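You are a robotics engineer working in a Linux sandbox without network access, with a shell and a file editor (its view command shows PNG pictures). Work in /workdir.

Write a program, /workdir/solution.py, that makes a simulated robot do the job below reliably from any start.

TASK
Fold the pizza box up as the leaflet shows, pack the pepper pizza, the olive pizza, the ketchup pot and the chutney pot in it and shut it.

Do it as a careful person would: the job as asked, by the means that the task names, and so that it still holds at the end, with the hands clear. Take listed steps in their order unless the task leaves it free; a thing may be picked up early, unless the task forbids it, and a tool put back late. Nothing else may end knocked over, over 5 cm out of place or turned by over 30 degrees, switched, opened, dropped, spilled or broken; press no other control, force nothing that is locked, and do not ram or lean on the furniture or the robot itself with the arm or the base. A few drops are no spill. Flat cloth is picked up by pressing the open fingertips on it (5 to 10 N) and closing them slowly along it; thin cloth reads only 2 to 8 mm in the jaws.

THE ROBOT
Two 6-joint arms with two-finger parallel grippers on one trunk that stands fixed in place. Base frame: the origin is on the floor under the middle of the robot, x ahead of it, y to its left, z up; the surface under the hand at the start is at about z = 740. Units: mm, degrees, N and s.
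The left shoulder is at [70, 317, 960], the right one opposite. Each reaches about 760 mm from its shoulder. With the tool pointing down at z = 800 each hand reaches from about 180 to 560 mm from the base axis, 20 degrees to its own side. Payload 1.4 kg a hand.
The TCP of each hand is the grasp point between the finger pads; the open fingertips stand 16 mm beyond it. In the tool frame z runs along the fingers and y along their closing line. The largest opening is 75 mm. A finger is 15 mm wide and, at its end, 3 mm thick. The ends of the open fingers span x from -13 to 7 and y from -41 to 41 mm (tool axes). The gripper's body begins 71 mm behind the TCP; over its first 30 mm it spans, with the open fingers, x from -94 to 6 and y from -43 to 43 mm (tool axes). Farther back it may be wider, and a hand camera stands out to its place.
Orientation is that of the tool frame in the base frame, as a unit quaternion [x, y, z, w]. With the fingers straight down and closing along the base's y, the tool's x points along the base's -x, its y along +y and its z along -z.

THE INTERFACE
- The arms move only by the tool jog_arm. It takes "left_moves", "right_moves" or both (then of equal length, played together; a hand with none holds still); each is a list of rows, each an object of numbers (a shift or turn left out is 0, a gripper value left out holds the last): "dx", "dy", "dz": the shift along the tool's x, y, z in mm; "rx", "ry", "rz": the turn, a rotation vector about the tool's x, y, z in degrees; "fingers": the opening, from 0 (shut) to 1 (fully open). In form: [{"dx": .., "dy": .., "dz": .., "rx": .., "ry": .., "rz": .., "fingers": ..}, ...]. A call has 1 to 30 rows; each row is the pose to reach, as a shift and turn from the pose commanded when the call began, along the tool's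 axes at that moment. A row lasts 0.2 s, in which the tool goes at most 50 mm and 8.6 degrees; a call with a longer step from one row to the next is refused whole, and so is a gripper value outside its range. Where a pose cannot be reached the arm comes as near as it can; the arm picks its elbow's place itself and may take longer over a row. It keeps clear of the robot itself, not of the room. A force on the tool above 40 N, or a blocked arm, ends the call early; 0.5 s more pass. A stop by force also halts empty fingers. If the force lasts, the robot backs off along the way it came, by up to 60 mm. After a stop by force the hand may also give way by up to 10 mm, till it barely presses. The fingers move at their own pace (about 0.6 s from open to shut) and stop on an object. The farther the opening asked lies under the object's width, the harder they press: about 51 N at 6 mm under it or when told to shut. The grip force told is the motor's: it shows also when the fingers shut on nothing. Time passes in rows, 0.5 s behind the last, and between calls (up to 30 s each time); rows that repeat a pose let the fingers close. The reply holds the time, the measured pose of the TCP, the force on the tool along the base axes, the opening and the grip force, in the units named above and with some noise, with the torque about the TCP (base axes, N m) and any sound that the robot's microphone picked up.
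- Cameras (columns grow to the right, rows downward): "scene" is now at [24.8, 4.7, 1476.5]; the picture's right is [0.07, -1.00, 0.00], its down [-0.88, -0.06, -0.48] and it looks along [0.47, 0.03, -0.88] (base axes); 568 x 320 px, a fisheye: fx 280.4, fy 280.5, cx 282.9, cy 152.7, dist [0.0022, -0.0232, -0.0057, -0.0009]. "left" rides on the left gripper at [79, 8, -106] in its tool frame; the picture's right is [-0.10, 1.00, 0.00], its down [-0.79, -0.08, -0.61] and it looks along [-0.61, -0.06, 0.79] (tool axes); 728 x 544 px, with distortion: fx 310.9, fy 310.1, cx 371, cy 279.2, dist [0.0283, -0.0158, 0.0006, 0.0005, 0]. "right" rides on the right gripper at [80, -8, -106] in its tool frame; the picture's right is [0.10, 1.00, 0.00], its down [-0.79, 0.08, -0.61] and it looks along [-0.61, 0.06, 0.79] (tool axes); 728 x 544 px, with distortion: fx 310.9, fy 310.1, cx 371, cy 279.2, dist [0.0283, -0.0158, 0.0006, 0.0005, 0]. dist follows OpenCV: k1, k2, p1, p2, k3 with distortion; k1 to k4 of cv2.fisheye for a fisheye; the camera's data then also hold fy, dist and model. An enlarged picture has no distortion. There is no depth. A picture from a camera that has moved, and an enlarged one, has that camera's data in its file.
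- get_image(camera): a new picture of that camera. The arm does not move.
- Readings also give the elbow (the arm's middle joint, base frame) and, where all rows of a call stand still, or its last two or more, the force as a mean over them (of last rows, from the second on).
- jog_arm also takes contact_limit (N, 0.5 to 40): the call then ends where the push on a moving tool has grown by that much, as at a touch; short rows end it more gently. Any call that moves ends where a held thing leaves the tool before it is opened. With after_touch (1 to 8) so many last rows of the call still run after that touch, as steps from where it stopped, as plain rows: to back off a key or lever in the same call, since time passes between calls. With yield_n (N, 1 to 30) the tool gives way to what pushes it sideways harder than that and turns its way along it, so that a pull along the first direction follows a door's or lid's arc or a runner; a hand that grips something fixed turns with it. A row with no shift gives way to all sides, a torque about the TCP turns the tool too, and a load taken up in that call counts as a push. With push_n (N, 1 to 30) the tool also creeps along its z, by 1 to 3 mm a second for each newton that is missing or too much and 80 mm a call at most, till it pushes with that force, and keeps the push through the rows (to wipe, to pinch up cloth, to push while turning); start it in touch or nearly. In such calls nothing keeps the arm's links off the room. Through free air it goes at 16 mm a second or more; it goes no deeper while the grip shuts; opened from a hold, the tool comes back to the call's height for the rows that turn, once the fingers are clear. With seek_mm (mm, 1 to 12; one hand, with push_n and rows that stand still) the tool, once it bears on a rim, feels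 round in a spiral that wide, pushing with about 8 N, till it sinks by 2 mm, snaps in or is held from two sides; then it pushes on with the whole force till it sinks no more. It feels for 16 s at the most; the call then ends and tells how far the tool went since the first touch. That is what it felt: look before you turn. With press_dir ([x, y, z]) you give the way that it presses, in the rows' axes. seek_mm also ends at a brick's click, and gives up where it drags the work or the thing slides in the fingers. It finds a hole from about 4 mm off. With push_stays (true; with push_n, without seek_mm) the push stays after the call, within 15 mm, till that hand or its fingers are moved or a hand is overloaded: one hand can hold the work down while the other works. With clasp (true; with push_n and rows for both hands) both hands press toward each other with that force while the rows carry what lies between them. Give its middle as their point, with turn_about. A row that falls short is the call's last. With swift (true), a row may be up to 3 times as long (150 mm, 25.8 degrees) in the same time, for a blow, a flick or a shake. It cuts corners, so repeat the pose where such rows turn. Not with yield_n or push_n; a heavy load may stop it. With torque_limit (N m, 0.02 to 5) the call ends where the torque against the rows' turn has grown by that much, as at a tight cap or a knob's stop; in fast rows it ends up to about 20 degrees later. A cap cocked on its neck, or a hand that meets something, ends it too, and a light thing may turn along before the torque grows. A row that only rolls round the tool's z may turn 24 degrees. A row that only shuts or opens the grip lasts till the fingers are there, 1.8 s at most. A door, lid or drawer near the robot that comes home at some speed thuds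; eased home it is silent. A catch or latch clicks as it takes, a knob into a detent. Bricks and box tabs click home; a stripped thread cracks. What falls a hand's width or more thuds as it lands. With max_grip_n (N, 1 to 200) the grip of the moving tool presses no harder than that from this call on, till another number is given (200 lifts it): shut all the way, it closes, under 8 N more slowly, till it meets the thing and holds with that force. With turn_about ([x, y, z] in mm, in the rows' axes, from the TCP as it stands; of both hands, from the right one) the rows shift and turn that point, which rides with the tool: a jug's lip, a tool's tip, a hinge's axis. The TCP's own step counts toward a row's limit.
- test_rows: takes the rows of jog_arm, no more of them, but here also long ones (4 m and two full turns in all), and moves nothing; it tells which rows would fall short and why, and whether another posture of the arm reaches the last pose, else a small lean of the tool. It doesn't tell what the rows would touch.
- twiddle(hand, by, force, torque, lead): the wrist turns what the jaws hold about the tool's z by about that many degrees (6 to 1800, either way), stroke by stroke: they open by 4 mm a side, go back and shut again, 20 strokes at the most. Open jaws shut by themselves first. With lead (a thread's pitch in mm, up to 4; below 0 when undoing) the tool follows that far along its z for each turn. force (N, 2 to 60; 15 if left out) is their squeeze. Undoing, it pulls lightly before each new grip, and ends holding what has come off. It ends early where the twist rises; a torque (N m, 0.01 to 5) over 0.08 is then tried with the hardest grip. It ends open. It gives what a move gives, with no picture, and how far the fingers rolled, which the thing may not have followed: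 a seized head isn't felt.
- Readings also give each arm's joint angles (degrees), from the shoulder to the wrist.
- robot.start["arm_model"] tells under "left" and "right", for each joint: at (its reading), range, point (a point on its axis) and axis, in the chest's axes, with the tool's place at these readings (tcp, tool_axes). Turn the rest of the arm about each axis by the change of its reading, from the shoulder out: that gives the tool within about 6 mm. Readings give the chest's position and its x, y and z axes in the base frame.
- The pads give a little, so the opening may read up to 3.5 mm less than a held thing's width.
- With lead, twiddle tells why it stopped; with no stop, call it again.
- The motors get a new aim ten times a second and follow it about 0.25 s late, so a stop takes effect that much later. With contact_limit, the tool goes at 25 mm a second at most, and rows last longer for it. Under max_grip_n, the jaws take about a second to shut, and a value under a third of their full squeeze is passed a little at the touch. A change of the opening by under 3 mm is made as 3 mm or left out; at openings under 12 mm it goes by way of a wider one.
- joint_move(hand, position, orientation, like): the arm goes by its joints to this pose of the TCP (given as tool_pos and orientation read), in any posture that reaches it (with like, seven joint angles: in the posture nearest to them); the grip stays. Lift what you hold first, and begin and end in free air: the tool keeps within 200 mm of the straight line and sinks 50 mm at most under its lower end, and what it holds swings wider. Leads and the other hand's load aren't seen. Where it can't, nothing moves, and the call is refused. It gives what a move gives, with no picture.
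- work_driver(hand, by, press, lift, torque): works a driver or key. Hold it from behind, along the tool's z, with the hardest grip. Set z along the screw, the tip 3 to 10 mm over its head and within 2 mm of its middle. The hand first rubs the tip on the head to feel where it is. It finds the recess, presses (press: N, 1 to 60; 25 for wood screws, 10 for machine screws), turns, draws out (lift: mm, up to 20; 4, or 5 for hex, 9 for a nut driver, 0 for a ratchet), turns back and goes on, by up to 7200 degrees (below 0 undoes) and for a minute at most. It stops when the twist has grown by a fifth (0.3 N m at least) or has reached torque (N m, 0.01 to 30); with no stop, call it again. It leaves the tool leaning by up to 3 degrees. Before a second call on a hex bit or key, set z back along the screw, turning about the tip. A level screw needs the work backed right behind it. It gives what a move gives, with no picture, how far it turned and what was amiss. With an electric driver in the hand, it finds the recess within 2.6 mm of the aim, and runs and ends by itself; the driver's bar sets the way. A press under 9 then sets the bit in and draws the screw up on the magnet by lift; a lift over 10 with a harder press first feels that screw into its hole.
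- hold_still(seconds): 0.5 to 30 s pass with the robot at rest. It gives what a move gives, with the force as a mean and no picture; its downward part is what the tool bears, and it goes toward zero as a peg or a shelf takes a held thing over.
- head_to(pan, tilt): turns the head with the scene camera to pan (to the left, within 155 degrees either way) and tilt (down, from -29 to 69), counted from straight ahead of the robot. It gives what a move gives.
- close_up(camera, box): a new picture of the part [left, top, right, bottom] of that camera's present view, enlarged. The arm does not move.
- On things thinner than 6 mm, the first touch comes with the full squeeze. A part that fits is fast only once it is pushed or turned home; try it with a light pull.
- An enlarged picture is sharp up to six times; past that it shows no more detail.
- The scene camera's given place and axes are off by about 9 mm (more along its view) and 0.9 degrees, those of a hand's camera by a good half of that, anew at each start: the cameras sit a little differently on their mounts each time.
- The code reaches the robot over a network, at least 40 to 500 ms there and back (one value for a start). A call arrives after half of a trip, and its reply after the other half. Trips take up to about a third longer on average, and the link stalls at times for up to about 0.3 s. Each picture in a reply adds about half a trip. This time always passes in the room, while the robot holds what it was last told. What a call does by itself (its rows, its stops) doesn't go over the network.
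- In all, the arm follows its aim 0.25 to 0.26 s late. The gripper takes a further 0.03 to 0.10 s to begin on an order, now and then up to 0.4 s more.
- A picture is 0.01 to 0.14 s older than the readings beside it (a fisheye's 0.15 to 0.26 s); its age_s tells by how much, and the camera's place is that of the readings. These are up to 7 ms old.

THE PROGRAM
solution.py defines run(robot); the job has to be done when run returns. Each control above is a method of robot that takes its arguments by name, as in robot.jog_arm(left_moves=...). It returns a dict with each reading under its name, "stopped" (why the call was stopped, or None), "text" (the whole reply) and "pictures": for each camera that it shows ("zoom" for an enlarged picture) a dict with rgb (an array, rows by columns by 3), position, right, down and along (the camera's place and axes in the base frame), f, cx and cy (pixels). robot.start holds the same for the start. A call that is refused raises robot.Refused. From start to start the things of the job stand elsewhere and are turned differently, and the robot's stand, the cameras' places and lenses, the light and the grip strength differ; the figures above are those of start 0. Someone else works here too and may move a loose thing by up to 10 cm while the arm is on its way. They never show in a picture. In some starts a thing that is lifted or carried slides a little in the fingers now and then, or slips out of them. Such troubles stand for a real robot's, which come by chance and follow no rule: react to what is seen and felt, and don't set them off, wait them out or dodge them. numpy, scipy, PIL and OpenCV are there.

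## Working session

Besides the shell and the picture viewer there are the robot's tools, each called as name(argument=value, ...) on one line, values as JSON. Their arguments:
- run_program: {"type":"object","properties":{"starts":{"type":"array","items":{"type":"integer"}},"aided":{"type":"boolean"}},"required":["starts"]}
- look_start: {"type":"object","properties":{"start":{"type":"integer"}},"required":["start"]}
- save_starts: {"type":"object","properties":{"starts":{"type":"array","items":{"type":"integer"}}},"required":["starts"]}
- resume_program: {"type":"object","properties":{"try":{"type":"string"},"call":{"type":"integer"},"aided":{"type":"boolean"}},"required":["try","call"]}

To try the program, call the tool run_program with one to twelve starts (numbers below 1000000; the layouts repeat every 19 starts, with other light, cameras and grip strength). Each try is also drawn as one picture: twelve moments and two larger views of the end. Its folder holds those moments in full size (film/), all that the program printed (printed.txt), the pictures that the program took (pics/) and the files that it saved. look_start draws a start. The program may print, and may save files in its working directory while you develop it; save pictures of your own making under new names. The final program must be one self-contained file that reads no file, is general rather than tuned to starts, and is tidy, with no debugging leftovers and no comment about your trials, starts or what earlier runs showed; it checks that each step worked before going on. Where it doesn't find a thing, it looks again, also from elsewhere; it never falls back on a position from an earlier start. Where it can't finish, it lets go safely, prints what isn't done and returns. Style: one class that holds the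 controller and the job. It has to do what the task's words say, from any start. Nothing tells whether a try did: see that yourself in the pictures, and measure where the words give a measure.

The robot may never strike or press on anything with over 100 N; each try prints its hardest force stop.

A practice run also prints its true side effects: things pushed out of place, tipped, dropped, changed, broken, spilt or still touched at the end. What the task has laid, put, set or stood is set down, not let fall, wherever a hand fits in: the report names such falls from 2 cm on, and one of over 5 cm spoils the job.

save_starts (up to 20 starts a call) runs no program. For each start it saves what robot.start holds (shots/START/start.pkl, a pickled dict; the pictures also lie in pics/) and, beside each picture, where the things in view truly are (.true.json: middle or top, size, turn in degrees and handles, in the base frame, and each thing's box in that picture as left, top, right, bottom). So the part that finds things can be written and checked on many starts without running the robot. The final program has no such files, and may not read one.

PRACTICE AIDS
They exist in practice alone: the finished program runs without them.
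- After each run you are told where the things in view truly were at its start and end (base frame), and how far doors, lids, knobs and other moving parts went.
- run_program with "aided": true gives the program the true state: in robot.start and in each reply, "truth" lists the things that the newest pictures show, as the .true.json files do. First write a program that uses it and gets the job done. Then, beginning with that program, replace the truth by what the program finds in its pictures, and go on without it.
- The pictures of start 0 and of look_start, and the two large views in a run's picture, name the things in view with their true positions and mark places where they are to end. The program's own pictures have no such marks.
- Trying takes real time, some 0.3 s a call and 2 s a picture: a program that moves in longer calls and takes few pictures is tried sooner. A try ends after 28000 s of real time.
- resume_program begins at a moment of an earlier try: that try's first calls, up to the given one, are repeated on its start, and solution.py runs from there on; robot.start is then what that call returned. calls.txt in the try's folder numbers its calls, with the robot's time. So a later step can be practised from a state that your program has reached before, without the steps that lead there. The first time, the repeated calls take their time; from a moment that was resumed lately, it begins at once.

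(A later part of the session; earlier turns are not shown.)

```bash
cd /workdir; cat src/a_head.py src/b_arm.py
```

```text
"""Folds a pizza box from its flat blank, packs two pizzas and two pots into it and shuts it.

Lengths are mm and angles degrees. The box frame has its origin on the table under the middle of the
base, x toward the box's right side, y toward its lid and z up.
"""
import itertools
import re

import cv2
import numpy as np
from scipy.ndimage import grey_erosion, map_coordinates
from scipy.optimize import least_squares
from scipy.spatial.transform import Rotation

HANDS = ('left', 'right')
OTHER = {'left': 'right', 'right': 'left'}
TABLE = 740.0
X, Y, Z = np.eye(3)

# The arms: six joints each, the left one mirrored.
MIRROR = {'left': -1, 'right': 1}
JOINT_MIN = np.array([-148.0, -88, 24, -88, 2, -118])
JOINT_MAX = np.array([173.0, 118, 175, 88, 178, 118])
STIFFNESS = np.array([300.0, 380, 300, 13, 14, 11])  # N m / rad
UPPER_ARM, FOREARM, WRIST, ELBOW_BEND = 264.0, 252.3, 73.8, 13.77
WRIST_TO_TCP = np.array([44.0, 0, 166.5])
OPEN, TIP = 75.0, 16.0
PARKED = np.array([-75.0, 0, 95, 85, 90, 0])
PLATFORM = np.array([[-120.0, -395, 797], [167, 395, 885]])
# Balls that fill a finger (x, y beyond its pad, z, radius) and the rest of the hand (x, y, z, radius).
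FINGER_BALLS = np.array([[0, 3, 0, 4], [-18, 3, 0, 4], [-2, 7, -19, 8], [-36, 7, -19, 8], [-8, 14, -44, 14],
                         [-40, 14, -44, 14], [-72, 14, -44, 14], [-15, 16, -66, 20], [-72, 16, -66, 20.0]])
HAND_BALLS = np.array([[-44, 0, -88, 45], [-44, 0, -125, 38], [-44, 0, -166, 42], [82, 0, -115, 26],
                       [42, 0, -125, 16], [5, 0, -130, 16.0]])
LINK_RADII = np.array([36.0, 40, 42, 38, 38, 40, 48, 52, 45, 45])


def mirrored(outline):
    return [(-x, y) for x, y in outline[::-1]]


def symmetric(half):
    return half + mirrored(half)


# The blank. Each panel: its parent, a point on its crease, the axis it folds about, its outline.
PANELS = {
    'base': (None, None, None, symmetric([(101.6, -96.6), (101.6, 96.6)])),
    'front wall': ('base', (0, -96.6), -X, symmetric([(102.4, -146.6), (102.4, -96.6)])),
    'wall top': ('front wall', (0, -146.6), -X, symmetric([(98, -153.3), (98, -146.6)])),
    'inner wall': ('wall top', (0, -153.3), -X, symmetric(
        [(37.6, -199.3), (40.7, -202.6), (71.2, -202.6), (73.7, -199.3), (94.9, -199.3), (97.7, -153.3)])),
    'back wall': ('base', (0, 96.6), X, symmetric([(101.5, 96.6), (101.5, 146.7)])),
    'lid': ('back wall', (0, 146.7), X, symmetric([(97.1, 146.7), (97.1, 329.5)])),
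    'flap': ('lid', (0, 329.5), X, symmetric([(92, 329.5), (80.3, 371.4)])),
}
SIDES = {'right': 1, 'left': -1}
for _side, _sign in SIDES.items():
    _flip = list if _sign > 0 else mirrored
    PANELS.update({
        f'{_side} side': ('base', (_sign * 101.6, 0), -_sign * Y, _flip(
            [(101.6, -93.1), (151.5, -93.1), (151.5, 93.1), (101.6, 93.1)])),
        f'{_side} front ear': (f'{_side} side', (0, -93.1), -X, _flip(
            [(104.8, -93.1), (104.8, -151.8), (138.3, -151.8), (148.8, -133), (148.8, -93.1)])),
        f'{_side} back ear': (f'{_side} side', (0, 93.1), X, _flip(
            [(105, 93.1), (149.2, 93.1), (149.2, 130), (139.3, 149.5), (105, 149.5)])),
        f'{_side} wing': ('lid', (_sign * 97.1, 0), -_sign * Y, _flip(
            [(97.1, 153), (104.8, 154.2), (112.9, 159.3), (122, 168.8), (131.2, 182), (139.3, 198.3),
             (139.3, 306), (97.1, 322.8)])),
    })
SLOT = [(37.2, -92), (74.5, -92), (74.5, -87), (37.2, -87)]
CARD = 3.0
# How far each kind of panel is overbent, and the angle at which it then has to rest.
BENDS = {'side': (150, 85), 'wall': (172, 85), 'flap': (116, 56), 'wing': (166, 94)}
# The steepest tilt of a hand that stands on the card.
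TILT = 38.0
# What goes into the box, and where; the tray that it comes on.
PLACES = {'pepper pizza': (-24, 42), 'olive pizza': (-24, -30), 'ketchup pot': (59, 42), 'chutney pot': (59, -30)}
SIZES = {'pizza': (114, 52, 22), 'pot': (46, 46, 32), 'tray': (150, 300, 14)}
FLOOR = 4.0
# What has to lie on the table.
BORNE = np.array([[-50, -50, 0], [50, -50, 0], [-50, 100, 0], [50, 100, 0], [0, 300, 0.0]])


def vec(*values):
    return np.array(values, float)


def unit(v):
    return v / (np.linalg.norm(v, axis=-1, keepdims=True) + 1e-12)


def turn(vector):
    """Rotation matrices of rotation vectors in degrees."""
    v = np.radians(np.asarray(vector, float))
    return Rotation.from_rotvec(v.reshape(-1, 3)).as_matrix().reshape(v.shape + (3,))


def turn_vector(matrix):
    return np.degrees(Rotation.from_matrix(matrix.reshape(-1, 3, 3)).as_rotvec()).reshape(matrix.shape[:-1])


def about(axis, angle):
    """Rotation matrices about the axis number 0, 1 or 2."""
    a = np.radians(angle)
    m = np.zeros(np.shape(a) + (3, 3))
    i, j = (axis + 1) % 3, (axis + 2) % 3
    m[..., axis, axis] = 1
    m[..., i, i] = m[..., j, j] = np.cos(a)
    m[..., j, i] = np.sin(a)
    m[..., i, j] = -m[..., j, i]
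    return m


def apply(matrix, v):
    return (matrix @ np.asarray(v, float)[..., None])[..., 0]


def cos_sin(angle):
    return np.cos(np.radians(angle)), np.sin(np.radians(angle))


def inside(outline, points):
    a = np.asarray(outline, float)
    b = np.roll(a, -1, 0)
    x, y = points[..., :1], points[..., 1:2]
    crossing = a[:, 0] + (y - a[:, 1]) * (b[:, 0] - a[:, 0]) / (b[:, 1] - a[:, 1] + 1e-12)
    return (((a[:, 1] > y) != (b[:, 1] > y)) & (x < crossing)).sum(-1) % 2 == 1


def box_distance(points, low, high):
    """Signed distance from an upright box."""
    d = np.maximum(low - points, points - high)
    return np.linalg.norm(np.maximum(d, 0), axis=-1) + np.minimum(d.max(-1), 0)


class Trouble(Exception):
    """A step did not work out."""


class PizzaBoxJob:
    """The controller of both arms and the job."""

    def __init__(self, robot):
        self.robot = robot
        self.reading = robot.start
        self.aim = {hand: self.read_pose(hand) for hand in HANDS}
        self.heard = ''
        self.adrift = {hand: True for hand in HANDS}
        self.opening = {hand: OPEN for hand in HANDS}
        self.offsets = {camera: np.zeros(6) for camera in HANDS + ('scene',)}
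        self.trim = {hand: np.zeros(6) for hand in HANDS}
        self.mounts = {camera: np.zeros(6) for camera in HANDS + ('scene',)}
        self.random = np.random.default_rng(0)
        self.palette = {}
        self.overview = self.table = self.box = None
        self.angles = {name: 0.0 for name in PANELS if name != 'base'}
        self.doubts = {name: 0.0 for name in self.angles}
        self.locked, self.home, self.undone = False, None, ['find the blank']
        self.obstacles = {}
        self.things = {}
        self.rim = self.rim_points()
        self.outlines = [np.vstack([np.linspace(a, b, 1 + int(np.linalg.norm(a - b) / 40), endpoint=False) for a, b in zip(outline, np.roll(outline, -1, 0))])
                         for outline in (np.array(panel[3]) for panel in PANELS.values())]

    # ---------------------------------------------------------------- kinematics

    @staticmethod
    def chain(hand, q):
        """The TCP, the tool's axes, and the shoulder, elbow, wrist and roll joints at the joint angles q."""
        s = MIRROR[hand]
        frame = about(2, s * q[..., 0])
        joints = [vec(60, -300 * s, 960) + 20 * frame[..., 0]]
        pitches = np.cumsum(q[..., 1:4], -1) - [0, ELBOW_BEND, 0]
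        for i, length in enumerate((UPPER_ARM, FOREARM, WRIST)):
            link = frame @ about(1, pitches[..., i])
            joints.append(joints[-1] + length * link[..., 2])
        axes = link @ about(0, s * (q[..., 4] - 90)) @ about(2, s * q[..., 5])
        return joints[-1] + axes @ WRIST_TO_TCP, axes, joints

    @staticmethod
    def solve(hand, position, axes):
        """The joint angles for a pose of the TCP; out of reach, the arm is stretched toward it."""
        s = MIRROR[hand]
        w = position - axes @ WRIST_TO_TCP - vec(60, -300 * s, 960)
        swing = np.degrees(np.arctan2(w[..., 1], w[..., 0]))
        m = about(2, -swing) @ axes
        pitch = np.degrees(np.arctan2(m[..., 0, 2], m[..., 2, 2])) % 360
        yaw = np.degrees(np.arcsin(np.clip(-m[..., 1, 2], -1, 1)))
        n = about(0, -yaw) @ about(1, -pitch) @ m
        roll = np.degrees(np.arctan2(n[..., 1, 0], n[..., 0, 0]))
        c, sn = cos_sin(pitch)
        r, z = np.hypot(w[..., 0], w[..., 1]) - 20 - WRIST * sn, w[..., 2] - WRIST * c
        bend = np.arccos(np.clip((r * r + z * z - UPPER_ARM ** 2 - FOREARM ** 2) / (2 * UPPER_ARM * FOREARM), -1, 1))
        shoulder = np.degrees(np.arctan2(r, z) - np.arctan2(FOREARM * np.sin(bend), UPPER_ARM + FOREARM * np.cos(bend)))
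        elbow = np.degrees(bend) + ELBOW_BEND
        return np.stack([s * swing, shoulder, elbow, pitch - shoulder - elbow, 90 + s * yaw, s * roll], -1)

    def joint_margin(self, hand, q):
        q = q - self.offsets[hand]
        return np.minimum(q - JOINT_MIN, JOINT_MAX - q).min(-1)

    def read_pose(self, hand):
        return vec(*self.reading[hand + '_tool_pos']), Rotation.from_quat(self.reading[hand + '_orientation']).as_matrix()

    def joints(self, hand):
        """The true joint angles, by the readings and the calibration."""
        return self.solve(hand, *self.read_pose(hand)) + self.offsets[hand]

    def aimed_joints(self, hand):
        return self.solve(hand, *self.aim[hand]) + self.offsets[hand] - self.trim[hand]

    def pose(self, hand):
        return self.chain(hand, self.joints(hand))[:2]

    def force(self, hand):
        return vec(*self.reading[hand + '_contact_force'])

    def spring(self, hand, q, point, force):
        """How far the soft joints must be aimed past q for a point of the tool to push with this force."""
        position, axes, _ = self.chain(hand, q + np.vstack([np.zeros(6), 0.01 * np.eye(6)]))
        moved = position + axes @ point
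        torque = (moved[1:] - moved[0]) @ force / np.radians(0.01) / 1000
        return np.clip(np.degrees(torque / STIFFNESS), -9.5, 9.5)

    # ---------------------------------------------------------------- motion

    def call(self, control, **arguments):
        reply = getattr(self.robot, control)(**arguments)
        if 'left_tool_pos' in reply:
            self.reading = reply
        self.heard += str(reply.get('heard', ''))
        return reply

    def play(self, paths, **options):
        """Plays rows of true joint angles and opening (7 numbers each), for one hand or for both together.
        Gives why it ended early, or None, and the number of rows that are done."""
        count = max(len(path) for path in paths.values())
        for first in range(0, count, 30):
            moves, ends = {}, {}
            for hand, path in paths.items():
                rows = np.asarray(path)[np.minimum(np.arange(first, min(first + 30, count)), len(path) - 1)]
                position, axes, _ = self.chain(hand, rows[:, :6] - self.offsets[hand] + self.trim[hand])
                origin, frame = self.aim[hand]
                values = np.c_[(position - origin) @ frame, turn_vector(frame.T @ axes), np.clip(rows[:, 6] / OPEN, 0, 1)]
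                moves[hand + '_moves'] = [dict(zip(('dx', 'dy', 'dz', 'rx', 'ry', 'rz', 'fingers'), row))
                                          for row in values.tolist()]
                ends[hand] = (position[-1], axes[-1]), rows[-1, 6]
                self.adrift[hand] |= np.diff(np.r_[self.opening[hand], rows[:, 6]]).max() > 0.5
            reply = self.call('jog_arm', **moves, **options)
            short = [f'{key}: {reply[key]}' for key in reply if 'hand out of reach' in key]
            stopped = reply['stopped'] or ''.join(short)
            for hand, (aim, opening) in ends.items():
                self.aim[hand] = self.read_pose(hand) if stopped else aim
                self.opening[hand] = opening
                self.adrift[hand] |= bool(short)
            if stopped:
                row = re.search(r'row (\d+)', stopped)
                return stopped, first + (int(row[1]) if row else 0)
        return None, count

    def anchor(self, hand):
        """Makes sure of the commanded pose, from which the rows count: letting go of a thing shifts it."""
        if not self.adrift[hand]:
            return
        position, axes = self.read_pose(hand)
        try:
            self.call('joint_move', hand=hand, position=position.tolist(), like=self.reading[hand + '_joint angles'],
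                      orientation=Rotation.from_matrix(axes).as_quat().tolist())
            self.adrift[hand], self.aim[hand] = False, (position, axes)
        except self.robot.Refused:
            pass

    def rows_through(self, hand, waypoints, step=45.0, spin=8.0):
        """Rows from the present aim through the waypoints, straight in the joints between them."""
        rows = [np.r_[self.aimed_joints(hand), self.opening[hand]]]
        for waypoint in waypoints:
            for count in itertools.count(1):
                part = np.linspace(rows[-1], waypoint, count + 1)
                position, axes, _ = self.chain(hand, part[:, :6])
                turns = np.linalg.norm(turn_vector(axes[:-1].transpose(0, 2, 1) @ axes[1:]), axis=1)
                if np.linalg.norm(np.diff(position, axis=0), axis=1).max() <= step and turns.max() <= spin:
                    break
            rows += list(part[1:])
        return rows[1:]

    def waypoint(self, hand, place, axes, opening=None, finger=0, force=(0, 0, 0)):
        """Joint angles and opening that put a fingertip (-1, 1, or 0 for between them) at a place, pushing."""
        opening = self.opening[hand] if opening is None else opening
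        point = vec(0, finger * opening / 2, TIP)
        q = self.solve(hand, place - axes @ point, axes)
        return np.r_[q + self.spring(hand, q, point, vec(*force)), opening]

    def fingertip(self, hand, finger=0):
        position, axes = self.pose(hand)
        return position + axes @ vec(0, finger * self.reading[hand + '_grip_width'] / 2, TIP)

    def move(self, waypoints, step=12.0, rest=0, holding=False, **options):
        """Moves each hand through its waypoints; a stop by force is trouble. Tells whether a hold has lasted."""
        paths = {hand: self.rows_through(hand, points, step) for hand, points in waypoints.items()}
        paths = {hand: path + path[-1:] * rest for hand, path in paths.items()}
        for _ in range(5):
            stopped, done = self.play(paths, **options)
            if not stopped or holding and 'left the tool' in stopped:
                return not stopped
            if 'left the tool' not in stopped and 'out of reach' not in stopped:
                break
            paths = {hand: self.rows_through(hand, path[done:] or path[-1:]) for hand, path in paths.items()}
        raise Trouble(f'the arm was stopped: {stopped}')

    def bear_down(self, hand, row, finger, force):
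        """Trims the aim till the fingertip presses down with this force."""
        for _ in range(3):
            lacking = force - self.force(hand)[2]
            if abs(lacking) < 3.5:
                break
            self.trim[hand] = self.trim[hand] + self.spring(hand, row[:6], vec(0, finger * row[6] / 2, TIP), -np.clip(lacking, -10, 10) * Z)
            self.move({hand: [row]})

    def settle(self, hand, goal, step=20.0):
        """Goes to a waypoint in free air and trims the aim till the joints have got there."""
        self.anchor(hand)
        self.move({hand: [goal]}, step)
        for _ in range(6):
            lacking = goal[:6] - self.joints(hand)
            self.trace(hand, lacking, self.chain(hand, goal[:6])[0] - self.pose(hand)[0])
            if np.linalg.norm(self.chain(hand, goal[:6])[0] - self.pose(hand)[0]) < 1.5 and abs(lacking).max() < 1.2:
                break
            self.trim[hand] = np.clip(self.trim[hand] + 0.8 * lacking, -3, 3)
            self.move({hand: [goal]})

    # ---------------------------------------------------------------- keeping clear

    @staticmethod
    def hand_balls(opening):
        fingers = FINGER_BALLS + [0, opening / 2, 0, 0]
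        return np.vstack([fingers, fingers * [1, -1, 1, 1], HAND_BALLS])

    def arm_balls(self, hand, q, opening):
        """Middles and radii of balls that fill the hand and the arm."""
        position, axes, (shoulder, elbow, wrist, roll) = self.chain(hand, q)
        balls = self.hand_balls(opening)
        across = unit(np.cross(wrist - elbow, elbow - shoulder))
        knee = elbow + 58 * np.cross(across, wrist - elbow) / FOREARM + 14 * (wrist - elbow) / FOREARM
        links = [roll + 62 * np.cross(across, roll - wrist) / WRIST, (wrist + roll) / 2, wrist, 0.75 * wrist + 0.25 * knee,
                 (wrist + knee) / 2, 0.25 * wrist + 0.75 * knee, knee, elbow, (2 * elbow + shoulder) / 3, (elbow + 2 * shoulder) / 3]
        middles = position[..., None, :] + balls[:, :3] @ np.swapaxes(axes, -1, -2)
        return np.concatenate([middles, np.stack(links, -2)], -2), np.r_[balls[:, 3], LINK_RADII]

    def room_distance(self, points):
        """Distance from the platform, the leaflet and whatever else stands on the table."""
        distance = box_distance(points, *PLATFORM)
        for origin, yaw, low, high, lean in self.obstacles.values():
            local = (points - origin) @ about(2, yaw)
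            d = box_distance(local, low, high)
            if lean:
                c, s = cos_sin(lean)
                d = np.maximum(d, local[..., 2] * s - (local[..., 1] - low[1]) * c)
            distance = np.minimum(distance, d)
        return distance

    def things_distance(self, points, skip=(), things=None):
        """Distance from the tray, the pizzas and the pots."""
        distance = np.full(points.shape[:-1], 1e3)
        for name, pose in (things or self.things).items():
            if name not in skip:
                size = vec(*SIZES[name.split()[-1]])
                origin, frame = self.box_frame(pose)
                local = (points - origin) @ frame
                if name.endswith('pot'):
                    local[..., 0], local[..., 1] = np.hypot(local[..., 0], local[..., 1]), 0
                distance = np.minimum(distance, box_distance(local, size * [-0.5, -0.5, 0], size * [0.5, 0.5, 1] + FLOOR * Z * (name != 'tray')))
        return distance

    def card_distance(self, points, angles, skip=()):
        """Distance of points in the box frame from the box's panels."""
        distance = np.full(points.shape[:-1], 1e3)
        for name, (axes, shift) in self.panel_frames(angles).items():
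            if name not in skip:
                outline = np.array(PANELS[name][3])
                low, high = np.r_[outline.min(0), 0], np.r_[outline.max(0), CARD]
                distance = np.minimum(distance, box_distance((points - shift) @ axes, low, high))
        return distance

    @staticmethod
    def gap(first, second):
        """The least distance between two sets of balls."""
        a, ra, b, rb = (np.float32(part) for part in (*first, *second))
        squares = (a * a).sum(-1)[..., :, None] + (b * b).sum(-1)[..., None, :] - 2 * a @ np.swapaxes(b, -1, -2)
        return (np.sqrt(np.maximum(squares, 0)) - ra[:, None] - rb).min((-1, -2))

    def clearance(self, hand, q, opening):
        """How far the arm stays from everything at these joint angles, beyond what the other arm needs."""
        middles, radii = self.arm_balls(hand, q, opening)
        other = self.arm_balls(OTHER[hand], self.joints(OTHER[hand]), self.opening[OTHER[hand]])
        distance = np.minimum(self.room_distance(middles), np.minimum(self.things_distance(middles), middles[..., 2] - TABLE) - 12)
        if self.box is None:
            distance = np.minimum(distance, middles[..., 2] - TABLE - 100)
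        else:
            distance = np.minimum(distance, self.card_distance(self.in_box(middles), self.angles) - 12)
        return np.minimum((distance - radii).min(-1), self.gap((middles, radii), other) - 25)

    def route(self, hand, goal, opening):
        """Waypoints through free air to the goal's joint angles."""
        ends = np.array([self.aimed_joints(hand), goal])
        width = max(opening, self.opening[hand])
        at_ends = self.clearance(hand, ends, width)
        places = self.chain(hand, ends)[0]
        even = np.linspace(0, 1, 10)[1:]
        shares = np.array([even ** 1.7, even, even, 1 - (1 - even) ** 1.7])[..., None]

        def shortfalls(vias):
            corners = np.concatenate([np.tile(ends[0], (len(vias), 1, 1)), vias, np.tile(goal, (len(vias), 1, 1))], 1)
            steps = np.diff(corners, axis=1)
            q = corners[:, :-1, None] + steps[:, :, None] * shares
            away = np.linalg.norm(self.chain(hand, q)[0][..., None, :] - places, axis=-1)
            wanted = np.minimum((at_ends - 3 + 0.2 * away).min(-1), 30)
            return np.maximum(wanted - self.clearance(hand, q, width), 0), np.linalg.norm(steps, axis=-1)

        best = ends[0] + (goal - ends[0]) * vec(0.2, 0.5, 0.8)[:, None]
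        if shortfalls(best[None])[0].max() == 0:
            return [goal]
        for number in range(24):
            noise = self.random.normal(size=(30, 3, 6)) + self.random.normal(size=(30, 1, 6))
            vias = best + noise * [8, 10, 12, 14, 10, 10] * self.random.uniform(0.1, 1.3, (30, 1, 1))
            vias[0], vias[1:8, :, 1] = best, vias[1:8, :, 1] - (15 if number == 0 else 0)
            vias = np.clip(vias, JOINT_MIN + self.offsets[hand] + 4, JOINT_MAX + self.offsets[hand] - 4)
            lacking, lengths = shortfalls(vias)
            worst = lacking.max((1, 2))
            chosen = np.argmin(30 * worst + (lacking.mean(2) * lengths).sum(1) + lengths.sum(1))
            best = vias[chosen]
            if worst[chosen] < number / 4:
                break
        if worst[chosen] > 20:
            raise Trouble(f'no free way for the {hand} arm')
        return list(best) + [goal]

    def travel(self, hand, goal, rest=0):
        """Goes through free air to a waypoint."""
        self.trim[hand] = np.zeros(6)
        self.anchor(hand)
        self.move({hand: [np.r_[q, goal[6]] for q in self.route(hand, goal[:6], goal[6])]}, 45, rest)

    def park(self, *hands):
        for hand in hands:
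            if abs(self.aimed_joints(hand) - PARKED).max() > 8:
                self.travel(hand, np.r_[PARKED, OPEN])

    # ---------------------------------------------------------------- the box's shape

    def box_frame(self, box=None):
        """The origin and axes of a pose on the table: x, y, turn and, where a hand has seen it so, height."""
        box = self.box if box is None else box
        return np.concatenate([box[..., :2], TABLE + box[..., 3:].sum(-1, keepdims=True)], -1), about(2, box[..., 2])

    def in_box(self, points):
        origin, axes = self.box_frame()
        return (points - origin) @ axes

    def in_room(self, points):
        origin, axes = self.box_frame()
        return origin + np.asarray(points, float) @ axes.T

    @staticmethod
    def panel_frames(angles):
        """For each panel, the turn and shift that take it from the flat blank to its folded place."""
        shape = np.shape(angles['lid'])
        frames = {'base': (np.tile(np.eye(3), shape + (1, 1)), np.zeros(shape + (3,)))}
        for name, (parent, crease, axis, _) in PANELS.items():
            if parent:
                axes, shift = frames[parent]
                pivot, fold = vec(*crease, CARD / 2), about(abs(axis).argmax(), axis.sum() * angles[name])
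                frames[name] = axes @ fold, shift + apply(axes, pivot - fold @ pivot)
        return frames

    @staticmethod
    def rim_points(spacing=5.0):
        """Points along the cut edges of the flat blank: their panels, places and outward directions."""
        numbers, places, outward = [], [], []
        loops = [(name, panel[3], 1) for name, panel in PANELS.items()] + [('base', SLOT, -1), ('base', mirrored(SLOT), -1)]
        for name, outline, sign in loops:
            for a, b in zip(np.array(outline), np.roll(outline, -1, 0)):
                count = max(1, int(np.linalg.norm(b - a) / spacing))
                points = a + (b - a) * (np.arange(count)[:, None] + 0.5) / count
                normal = sign * unit(b - a)[::-1] * [1, -1]
                joined = np.any([inside(panel[3], points + 0.7 * normal) for other, panel in PANELS.items() if other != name], 0)
                for point in points[~joined]:
                    numbers.append(list(PANELS).index(name))
                    places.append(np.r_[point, CARD / 2])
                    outward.append(np.r_[normal, 0])
        return np.array(numbers), np.array(places), np.array(outward)
```

```bash
cd /workdir; cat src/c1_pictures.py src/c2_survey.py src/c3_calibrate.py
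```

```text
    # ---------------------------------------------------------------- pictures

    def picture(self, camera, around=None):
        """A picture with the camera's calibrated place. The scene camera's can be enlarged around some points."""
        if around is None:
            raw = self.call('get_image', camera=camera)['pictures'][camera]
        else:
            pixels = self.project(self.placed(self.overview), around)[0]
            size = self.overview['rgb'].shape[1::-1]
            corners = np.clip([pixels.min(0) - 4, pixels.max(0) + 4], [[0, 0], [24, 24]], [np.subtract(size, 24), size])
            raw = self.call('close_up', camera=camera, box=corners.astype(int).ravel().tolist())['pictures']['zoom']
        return self.view_of(camera, raw)

    def view_of(self, camera, raw):
        view = {'camera': camera, 'rgb': raw['rgb'], 'f': vec(raw['f'], raw.get('fy', raw['f'])), 'c': vec(raw['cx'], raw['cy']),
                'given': (vec(*raw['position']), vec(raw['right'], raw['down'], raw['along']).T)}
        if camera in HANDS:
            lens = vec([raw['f'], 0, raw['cx']], [0, raw['fy'], raw['cy']], [0, 0, 1])
            position, axes = self.read_pose(camera)
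            view.update(rgb=cv2.undistort(raw['rgb'], lens, np.array(raw['dist'])), q=self.solve(camera, position, axes),
                        given=((view['given'][0] - position) @ axes, axes.T @ view['given'][1]))
        elif 'dist' in raw:
            view['fisheye'] = np.r_[raw['dist'][::-1], 1]
        return self.placed(view)

    def placed(self, view):
        position, axes = self.camera_pose(view, self.offsets[view['camera']], self.mounts[view['camera']])
        return dict(view, position=position, axes=axes)

    def camera_pose(self, view, offsets, mount):
        position, axes = view['given'][0] + mount[:3], turn(mount[3:]) @ view['given'][1]
        if view['camera'] == 'scene':
            return position, axes
        tcp, tool, _ = self.chain(view['camera'], view['q'] + offsets)
        return tcp + tool @ position, tool @ axes

    @staticmethod
    def project(view, points, slack=None):
        """Pixels and depths of points; the slack shifts and turns the camera."""
        position, axes = view['position'], view['axes']
        if slack is not None:
            position, axes = position + slack[..., None, :3], turn(slack[..., 3:]) @ axes
        local = (points - position) @ axes
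        depth = np.maximum(local[..., 2], 10)
        if 'fisheye' not in view:
            return local[..., :2] / depth[..., None] * view['f'] + view['c'], depth
        aside = np.hypot(local[..., 0], local[..., 1]) + 1e-9
        angle = np.arctan2(aside, local[..., 2])
        radius = angle * np.polyval(view['fisheye'], angle ** 2)
        return local[..., :2] * (radius / aside)[..., None] * view['f'] + view['c'], depth

    @staticmethod
    def sample(image, pixels, order=1, outside=0.0):
        return map_coordinates(image, [pixels[..., 1], pixels[..., 0]], order=order, cval=outside)

    @staticmethod
    def grid(middle, reach, scale, height=0.0):
        """Points on a level square over the table; columns run along x, rows along y."""
        steps = scale * np.arange(-int(reach / scale), int(reach / scale) + 1)
        x, y = np.meshgrid(middle[0] + steps, middle[1] + steps)
        return np.stack([x, y, np.full(x.shape, TABLE + height)], -1)

    def from_above(self, view, image, points):
        """An image of a view at the points of a grid."""
        pixels = np.clip(self.project(view, points)[0], -9, 9999).astype(np.float32)
        return cv2.remap(image.astype(np.float32), pixels, None, cv2.INTER_LINEAR)

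    @staticmethod
    def tints(view):
        """Blue against red, red against green, and the brightness, all as logarithms."""
        colour = np.log(cv2.GaussianBlur(view['rgb'].astype(np.float32), (0, 0), 0.8) + 6)
        return colour @ np.float32([[-1, 1, 1 / 3], [0, -1, 1 / 3], [1, 0, 1 / 3]])

    def colours(self, view):
        """Paleness (0 for the table's wood, 1 for card), and redness and brightness against the card's."""
        card, wood = self.palette[view['camera']]
        tints = self.tints(view) - card
        return 1 - tints[..., 0] / (wood - card)[0], tints[..., 1], tints[..., 2]

    def match(self, view, image, pattern, height, middle, reach, scale, turns):
        """The pose (x, y, turn) near a middle at which a level pattern fits an image best, and how well it does.
        The pattern is drawn at a millimetre a pixel."""
        for _ in range(2):
            half = int(np.hypot(*pattern.shape[:2]) / 2 / scale)
            points = self.grid(middle, (int(reach / scale) + half + 0.5) * scale, scale, height)
            above, soft = self.from_above(view, image, points), cv2.GaussianBlur(pattern, (0, 0), 0.4 * scale)
            fits = []
            for angle in turns:
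                warp = scale * about(2, -angle)[:2, :2]
                warp = np.c_[warp, (vec(*pattern.shape[1::-1]) - 1) / 2 - warp @ [half, half]]
                kernel = cv2.warpAffine(soft, warp, (2 * half + 1,) * 2, flags=cv2.INTER_LINEAR | cv2.WARP_INVERSE_MAP)
                _, score, _, (column, row) = cv2.minMaxLoc(cv2.matchTemplate(above, kernel, cv2.TM_CCORR))
                fits.append((score * scale ** 2 / abs(pattern).sum(), *points[row + half, column + half, :2], angle))
            score, *middle, angle = max(fits)
            turns = angle + np.linspace(-0.6, 0.6, 9) * (turns[1] - turns[0]) if len(turns) > 1 else turns
            reach, scale = 2 * scale, scale / 3
        return vec(*middle, angle), score

    # ---------------------------------------------------------------- finding things

    @staticmethod
    def edge_pattern(outlines, band):
        """Plus along the inside of some outlines, minus along the outside."""
        half = (abs(np.vstack(outlines)).max(0) + 3 * band).astype(int)
        shape = np.zeros(2 * half[::-1] + 1, np.float32)
        for outline in outlines:
            cv2.fillPoly(shape, [np.int32(np.round(outline + half))], 1)
        return shape - cv2.GaussianBlur(shape, (0, 0), band)

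    @staticmethod
    def thing_pattern(name):
        """A pizza's rim of sauce round its cheese, or a pot's coloured ring round its white label."""
        if name.endswith('pot'):
            radius = np.hypot(*np.meshgrid(np.arange(-26, 27), np.arange(-26, 27)))
            ring, label = (radius > 19) & (radius < 23), (radius > 11) & (radius < 17.5)
            return np.float32(np.dstack([ring / ring.sum(), label / label.sum()]))
        x, y = np.meshgrid(abs(np.arange(-66, 67)), abs(np.arange(-36, 37)))
        out = box_distance(np.dstack([x, y]), -vec(45, 14), vec(45, 14)) - 8
        bands = [(out > low) & (out < high) for low, high in ((-2.5, 1.5), (-9, -4), (3.5, 7), (-99, -6))]
        sauce, cheese, beyond, top = (band / band.sum() for band in bands)
        return np.float32(np.dstack([sauce - 0.75 * cheese - 0.25 * beyond, top]))

    def find_thing(self, view, name, middle, reach):
        """The pose of a pizza or a pot near a place, or None."""
        pale, red, bright = self.colours(view)
        pale, pattern = np.clip(pale, 0, 1), self.thing_pattern(name)
        if name.endswith('pot'):
            ring = np.clip((red - 0.35) / 0.4 if 'ketchup' in name else -red / 0.3, -1, 1)
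            image = np.dstack([ring, (2 * pale - 1) * (abs(red) < 0.3)])
            return self.match(view, image, pattern, 33, middle, reach, 2.1, [0])
        toppings = red < -0.08 if 'pepper' in name else (bright < cv2.blur(bright, (25, 25)) - 0.3) & (red < 0.25) & (pale > 0.4)
        top = 1.5 * np.minimum(cv2.blur(np.float32(toppings), (15, 15)) / 0.12, 1) - 2 * cv2.erode(pale, np.ones((7, 7)))
        return self.match(view, np.dstack([4 * np.clip(red, 0, 1), top]), pattern, 19, middle, reach, 2.1, np.arange(0, 180, 6.0))

    def card_image(self, view):
        """Plus a half where a view shows what is white or grey, minus a half on wood, and nothing where it is hidden."""
        pale = self.colours(view)[0]
        return (np.clip(pale, 0, 1) - 0.5) * (pale < 1.8) * ~self.hidden(view)

    def find_blank(self):
        """Finds the flat blank, and by it the tilt of the head's camera."""
        view = self.overview = self.picture('scene')
        if 'scene' not in self.palette:
            tints = self.from_above(view, self.tints(view), self.grid((600, 0), 380, 6)).reshape(-1, 3)
            tints = np.array_split(tints[np.argsort(tints[:, 0])], 10)
            self.palette['scene'] = np.median(tints[8], 0), np.median(tints[2], 0)
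        self.find_table(view)
        pattern = self.edge_pattern([np.array(panel[3]) - [0, 85] for panel in PANELS.values()], 14)
        pose, _ = self.match(view, self.card_image(view), pattern, CARD, (350, -100), 550, 9, np.arange(0, 360, 5.0))
        self.box = self.absolute(vec(0, -85, 0), pose)
        self.learn_palette(view)
        fit = self.measure_camera(self.picture('scene', self.in_room(self.rim[1] * 1.06)), vec(9, 9, 14, 1, 1, 1))
        if fit is None:
            raise Trouble('the flat blank is not to be seen')
        return fit

    def find_table(self, view):
        points = self.grid((500, 0), 1200, 6)
        pale, _, bright = self.colours(view)
        wooden = self.from_above(view, (abs(pale + 0.15) < 0.6) & (bright > -0.85), points) > 0.5
        wooden = cv2.morphologyEx(np.uint8(wooden), cv2.MORPH_OPEN, np.ones((3, 3)))
        points, bins = points[wooden > 0] + self.random.uniform(-3, 3, (wooden.sum(), 3)), np.arange(-2000, 2000, 6)

        def profile(yaw, axis):
            return np.histogram(points @ about(2, yaw)[:, axis], len(bins), (-2003, 1999))[0]

        yaw = max(np.arange(-180, 0, 0.5), key=lambda yaw: ((profile(yaw, 1)[3:] - profile(yaw, 1)[:-3]) ** 2.0).sum())
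        low, high = np.transpose([bins[counts > 0.25 * counts.max()][[0, -1]] for counts in (profile(yaw, 0), profile(yaw, 1))])
        self.table = np.r_[about(2, yaw)[:2, :2] @ (low + high) / 2, yaw], (high - low) / 2

    def find_tray(self, view, middle, reach):
        pale, _, bright = self.colours(view)
        grey = np.clip(pale, 0, 1) * np.clip((-0.2 - bright) / 0.2, 0, 1) * (pale < 2)
        image = (grey - 0.5) * ~self.hidden(view, list(self.things))
        pattern = self.edge_pattern([vec(75, 150) * [[1, 1], [-1, 1], [-1, -1], [1, -1]]], 8)
        return self.match(view, image, pattern, 10, middle, reach, min(9, 2 + reach / 30), np.arange(0, 180, 6.0))

    def survey(self):
        """Finds the table, the tray, the leaflet and the clutter round the flat blank."""
        view, self.things, self.obstacles = self.placed(self.overview), {}, {}
        self.find_table(view)
        self.things['tray'], score = self.find_tray(view, (550, 150), 550)
        self.scores = [score]
        image = self.card_image(view)
        image *= box_distance(self.in_box(self.on_table(view, self.pixels(view), 0))[..., :2], vec(-153, -204), vec(153, 373)) > 0
        foot = self.edge_pattern([vec([-210, 0], [210, 0], [210, 170], [-210, 170])], 10)
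        foot[len(foot) // 2 + 45:] = 0
        foot[len(foot) // 2 + 20:-30, 45:-45] += 0.03
        pose, score = self.match(view, image, foot, 0, (550, -100), 550, 9, self.table[0][2] + np.arange(-35, 36, 5.0))
        origin = self.box_frame(self.absolute(vec(0, 92, 0), pose))[0]
        self.obstacles['leaflet'] = origin, pose[2], vec(-215, -96.5, 0), vec(215, 96.5, 265), 36
        self.scores.append(score)
        points = self.grid((500, 0), 900, 6, 20)
        blue, (card, wood) = self.from_above(view, self.tints(view)[..., 0], points), self.palette['scene']
        gaudy = ((blue > card[0] + 0.45) | (blue < wood[0] - 0.35)) & (self.table_room(points) > 0) & (self.things_distance(points) > 20) & (points[..., 0] > 230)
        count, labels = cv2.connectedComponents(cv2.morphologyEx(np.uint8(gaudy), cv2.MORPH_OPEN, np.ones((7, 7))))
        for number in range(1, count):
            middle, size, yaw = cv2.minAreaRect(np.float32(points[labels == number][:, :2]))
            self.obstacles[number] = vec(*middle, TABLE), yaw, -vec(*size, 0) / 2, vec(*size, 120) / 2, 0

    def learn_palette(self, *views):
        """Takes a camera's colours of card and wood from both sides of the flat blank's outline."""
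        _, places, outward = self.rim
        points = places + vec(-14, 14)[:, None, None] * outward
        points = self.in_room(points[:, (self.card_distance(points[1], self.angles) > 11) & (self.table_room(self.in_room(points[1])) > 15)])
        colours = []
        for view in views:
            tints = self.tints(view)
            tints[self.hidden(view) | (tints[..., 2] < np.percentile(tints[..., 2], 90) - 0.9)] = np.nan
            pixels = self.project(view, points)[0]
            colours.append(np.dstack([self.sample(tints[..., i], pixels, 0, np.nan) for i in range(3)]))
        self.palette[view['camera']] = np.nanmedian(np.concatenate(colours, 1), 1)

    @staticmethod
    def pixels(view, every=1):
        rows, columns = view['rgb'].shape[:2]
        return np.dstack(np.meshgrid(np.arange(0, columns, every), np.arange(0, rows, every))) + (every - 1) / 2

    @staticmethod
    def rays(view, pixels):
        flat = (pixels - view['c']) / view['f']
        if 'fisheye' in view:
            angles, radius = np.linspace(0, 1.4, 100), np.linalg.norm(flat, axis=-1, keepdims=True) + 1e-9
            flat = flat / radius * np.tan(np.interp(radius, angles * np.polyval(view['fisheye'], angles ** 2), angles))
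        return unit(np.concatenate([flat, np.ones_like(flat[..., :1])], -1)) @ view['axes'].T

    def on_table(self, view, pixels, height):
        """Where the rays through some pixels are at this height over the table."""
        rays = self.rays(view, pixels)
        return view['position'] + rays * max(view['position'][2] - TABLE - height, 0) / np.maximum(-rays[..., 2:], 0.02)

    def hidden(self, view, skip=()):
        """The pixels that show an arm, the platform, the leaflet or one of the things."""
        pixels = self.pixels(view, 4)
        rays, hidden = self.rays(view, pixels), np.zeros(pixels.shape[:2], bool)
        for height in (4, 16, 28, 57, 85, 115, 145, 205, 260):
            points = self.on_table(view, pixels, height)
            hidden |= (self.room_distance(points) < 10) | (height < 40 and self.things_distance(points, skip) < 8)
        for hand in HANDS:
            if hand != view['camera']:
                for middle, radius in zip(*self.arm_balls(hand, self.joints(hand), self.opening[hand])):
                    toward = middle - view['position']
                    hidden |= rays @ toward > np.sqrt(max(toward @ toward - (radius + 12) ** 2, 0))
        return cv2.resize(np.uint8(hidden), view['rgb'].shape[1::-1], interpolation=cv2.INTER_NEAREST) > 0

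    # ---------------------------------------------------------------- calibration on the flat blank

    def fit_flat(self, view, spread):
        """Fits a camera's shift and turn to the outline of the flat blank. Gives them, their weights and the
        number of outline points that agree."""
        _, places, outward = self.rim
        origin, frame = self.box_frame()
        points, normals = origin + (places + CARD / 2 * Z) @ frame.T, outward @ frame.T
        rgb = view['rgb'].astype(np.float32)
        blue = cv2.GaussianBlur(rgb[..., 2], (0, 0), 0.7)
        dark = cv2.morphologyEx((rgb.max(2) < 0.45 * np.percentile(blue, 85)).astype(np.uint8), cv2.MORPH_OPEN, np.ones((9, 9)))
        hidden = cv2.dilate(dark, np.ones((9, 9)))
        size = vec(*blue.shape[::-1])

        def outline(slack, every=1):
            pixels, depth = self.project(view, points[::every], slack)
            along = unit(self.project(view, points[::every] + np.cross(Z, normals[::every]), slack)[0] - pixels + 1e-9)
            across = np.stack([-along[..., 1], along[..., 0]], -1)
            return pixels, along, across, (depth > 30) & ((pixels > 5) & (pixels < size - 5)).all(-1)

        def refine(slack):
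            for reach in (20, 14, 9, 6, 4, 3):
                pixels, along, across, seen = outline(slack)
                steps = np.arange(-reach - 1, reach + 1.1, 0.5)
                line = pixels[:, None] + across[:, None] * steps[:, None]
                profile = np.mean([self.sample(blue, line + shift * along[:, None]) for shift in (-2, 0, 2)], 0)
                drop = (profile[:, :-4] - profile[:, 4:]) * (self.sample(hidden, line[:, 2:-2], 0, 1) == 0)
                steps = steps[2:-2]
                best = np.argmax(np.minimum(drop, 60) * np.exp(-(steps / reach) ** 2 / 2) + 0.05 * drop, 1)
                peak = drop[np.arange(len(best)), best]
                seen &= peak > 15
                weight = np.maximum(drop - peak[:, None] / 2, 0) * (abs(steps - steps[best][:, None]) < 2.1)
                target = (pixels * across).sum(1) + weight @ steps / (weight.sum(1) + 1e-9)
                for _ in range(5):
                    trials = slack + np.vstack([np.zeros(6), 0.01 * np.eye(6)])
                    errors = (self.project(view, points[seen], trials)[0] * across[seen]).sum(-1) - target[seen]
                    slopes = (errors[1:] - errors[0]) / 0.01
                    trust = 1 / (1 + (errors[0] / max(reach / 5, 0.7)) ** 2) ** 2
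                    prior = np.diag(1.5 * reach / spread ** 2)
                    weights = slopes * trust @ slopes.T
                    slack = slack - np.linalg.solve(weights + prior, slopes * trust @ errors[0] + prior @ slack)
            return slack, weights, int((abs(errors[0]) < 1).sum())

        guesses = self.random.normal(size=(2500, 6)) * spread * self.random.uniform(0.3, 1.2, (2500, 1))
        pixels, _, across, seen = outline(guesses, 4)
        soft = cv2.GaussianBlur(blue, (0, 0), 4)
        drop = self.sample(soft, pixels - 7 * across) - self.sample(soft, pixels + 7 * across)
        score = (np.clip(drop, -15, 45) * seen * (self.sample(hidden, pixels, 0, 1) == 0)).sum(1)
        return max((refine(guess) for guess in guesses[np.argsort(-score)[:4]]), key=lambda fit: fit[2])

    def fingertip_pixels(self, views):
        """Where the tips of the open fingers show: they stay dark in all pictures of that hand."""
        grey = np.max([view['rgb'].mean(2) for view in views], 0).astype(np.float32)
        tcp, tool, _ = self.chain(views[-1]['camera'], views[-1]['q'] + self.offsets[views[-1]['camera']])
        found = []
        for pixel in self.project(views[-1], tcp + vec([7, -39, TIP], [7, 39, TIP]) @ tool.T)[0]:
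            left, top = pixel.astype(int) - 36
            window = cv2.resize(grey[top:top + 86, left:left + 72], None, fx=4, fy=4, interpolation=cv2.INTER_CUBIC)
            dark = window < (np.percentile(window[-60:], 15) + np.percentile(window, 70)) / 2
            labels = cv2.connectedComponents(cv2.morphologyEx(dark.astype(np.uint8), cv2.MORPH_OPEN, np.ones((9, 9))))[1]
            rows, columns = np.nonzero(labels == 1 + np.bincount(labels[-8:].ravel(), minlength=2)[1:].argmax())
            if len(rows) == 0 or rows.min() == 0:
                return None
            found.append([left + (columns[rows < rows.min() + 10].mean() + 0.5) / 4 - 0.5, top + rows.min() / 4 - 0.5])
        return np.array(found)

    def misfits(self, fits, tips, offsets, mount, box):
        """Weighted misfits of a camera's calibration with its pictures of the blank."""
        scene = fits[0][0]['camera'] == 'scene'
        errors = [offsets / [1.5, 1.5, 2, 3, 3, 3], mount / ([7, 7, 10, 0.7, 0.7, 0.7] if scene else [5, 5, 6, 0.5, 0.5, 0.5])]
        origin, frame = self.box_frame(box)
        for view, position, axes, whiten in fits:
            p, r = self.camera_pose(view, offsets, mount)
            errors.append(whiten @ np.r_[p - origin - frame @ position, turn_vector(r @ (frame @ axes).T)])
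        if tips is not None:
            camera = dict(view, position=view['given'][0] + mount[:3], axes=turn(mount[3:]) @ view['given'][1])
            errors.append((self.project(camera, vec([7, -39, TIP], [7, 39, TIP]))[0] - tips).ravel() / 0.7)
        return np.concatenate(errors)

    def adjust(self, fits, tips):
        """Sets the blank's pose, the joint offsets and the cameras' mounts so that they agree with the pictures."""
        def errors(values):
            return np.concatenate([self.misfits(fits[camera], tips.get(camera), part[:6], part[6:], values[:3])
                                   for camera, part in zip(fits, values[3:].reshape(-1, 12))])

        start = np.concatenate([self.box] + [np.r_[self.offsets[camera], self.mounts[camera]] for camera in fits])
        values = least_squares(errors, start, loss='soft_l1', f_scale=2, ftol=1e-4).x
        self.box = values[:3]
        for camera, part in zip(fits, values[3:].reshape(-1, 12)):
            self.offsets[camera], self.mounts[camera] = part[:6], part[6:]

    def measure_camera(self, view, spread):
        """A camera's pose in the box frame, by the flat blank, or None."""
        slack, weights, agreeing = self.fit_flat(view, spread)
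        if agreeing < 90:
            return None
        scatter = 4 * np.linalg.inv(weights + 1e-4 * np.eye(6)) + np.diag(vec(1.2, 1.2, 1.2, 0.25, 0.25, 0.25) ** 2)
        axes = self.box_frame()[1].T @ turn(slack[3:]) @ view['axes']
        return view, self.in_box(view['position'] + slack[:3]), axes, np.linalg.inv(np.linalg.cholesky(scatter))

    def lookouts(self, hand, count):
        """Unlike postures from which the hand's camera sees much of the blank."""
        n = 1500
        places = self.in_room(self.random.uniform([-170, -260, 90], [170, 200, 150], (n, 3)))
        tilts = self.random.uniform(-38, 38, (n, 3)) * [1, 1, 0]
        axes = turn(tilts) @ about(2, self.random.uniform(-180, 180, n)) @ np.diag([-1.0, 1, -1])
        q = self.solve(hand, places, axes)
        keep = (self.joint_margin(hand, q) > 10) & (self.clearance(hand, q, OPEN) > 45)
        q, places, axes = q[keep], places[keep], axes[keep]
        outline = self.in_room(self.rim[1][::6])
        outline = outline[outline[:, 0] > PLATFORM[1, 0]]
        local = ((outline - places[:, None]) @ axes - [80, 0, -106]) @ about(1, -37.7)
        seen = ((abs(local[..., 1]) < 1.1 * local[..., 2]) & (local[..., 0] < 0.85 * local[..., 2])
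                & (local[..., 0] > -0.15 * local[..., 2]) & (local[..., 2] < 420)).sum(1)
        q = q[np.argsort(-seen)[:max(len(q) // 3, count)]]
        chosen = [q[0]]
        while len(chosen) < min(count, len(q)):
            distances = np.linalg.norm((q[:, None] - np.array(chosen)) * [1.5, 1.5, 1.5, 1, 1, 0.6], axis=-1)
            chosen.append(q[distances.min(1).argmax()])
        return sorted(chosen, key=lambda posture: posture[5])

    def calibrate(self):
        """Finds the blank, and from pictures of it the errors of all cameras and of both arms' joints."""
        fits, tips = {'scene': [self.find_blank()]}, {}
        self.adjust(fits, tips)
        self.survey()
        for hand in ('right', 'left'):
            views = []
            for q in self.lookouts(hand, 6):
                self.travel(hand, np.r_[q, OPEN], rest=2)
                views.append(self.picture(hand))
                fit = self.measure_camera(views[-1], vec(14, 14, 12, 2.6, 2.6, 2.6) * (1, 0.7, 0.5)[min(len(fits.get(hand, ())), 2)])
                if fit:
                    fits.setdefault(hand, []).append(fit)
                    tips[hand] = self.fingertip_pixels(views) if len(views) > 2 else None
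                    self.adjust(fits, tips)
            self.park(hand)
            if len(fits.get(hand, ())) < 3:
                raise Trouble(f'the {hand} camera does not make out the blank')
            self.learn_palette(*[self.placed(fit[0]) for fit in fits[hand]])
        self.survey()
        return fits, tips
```

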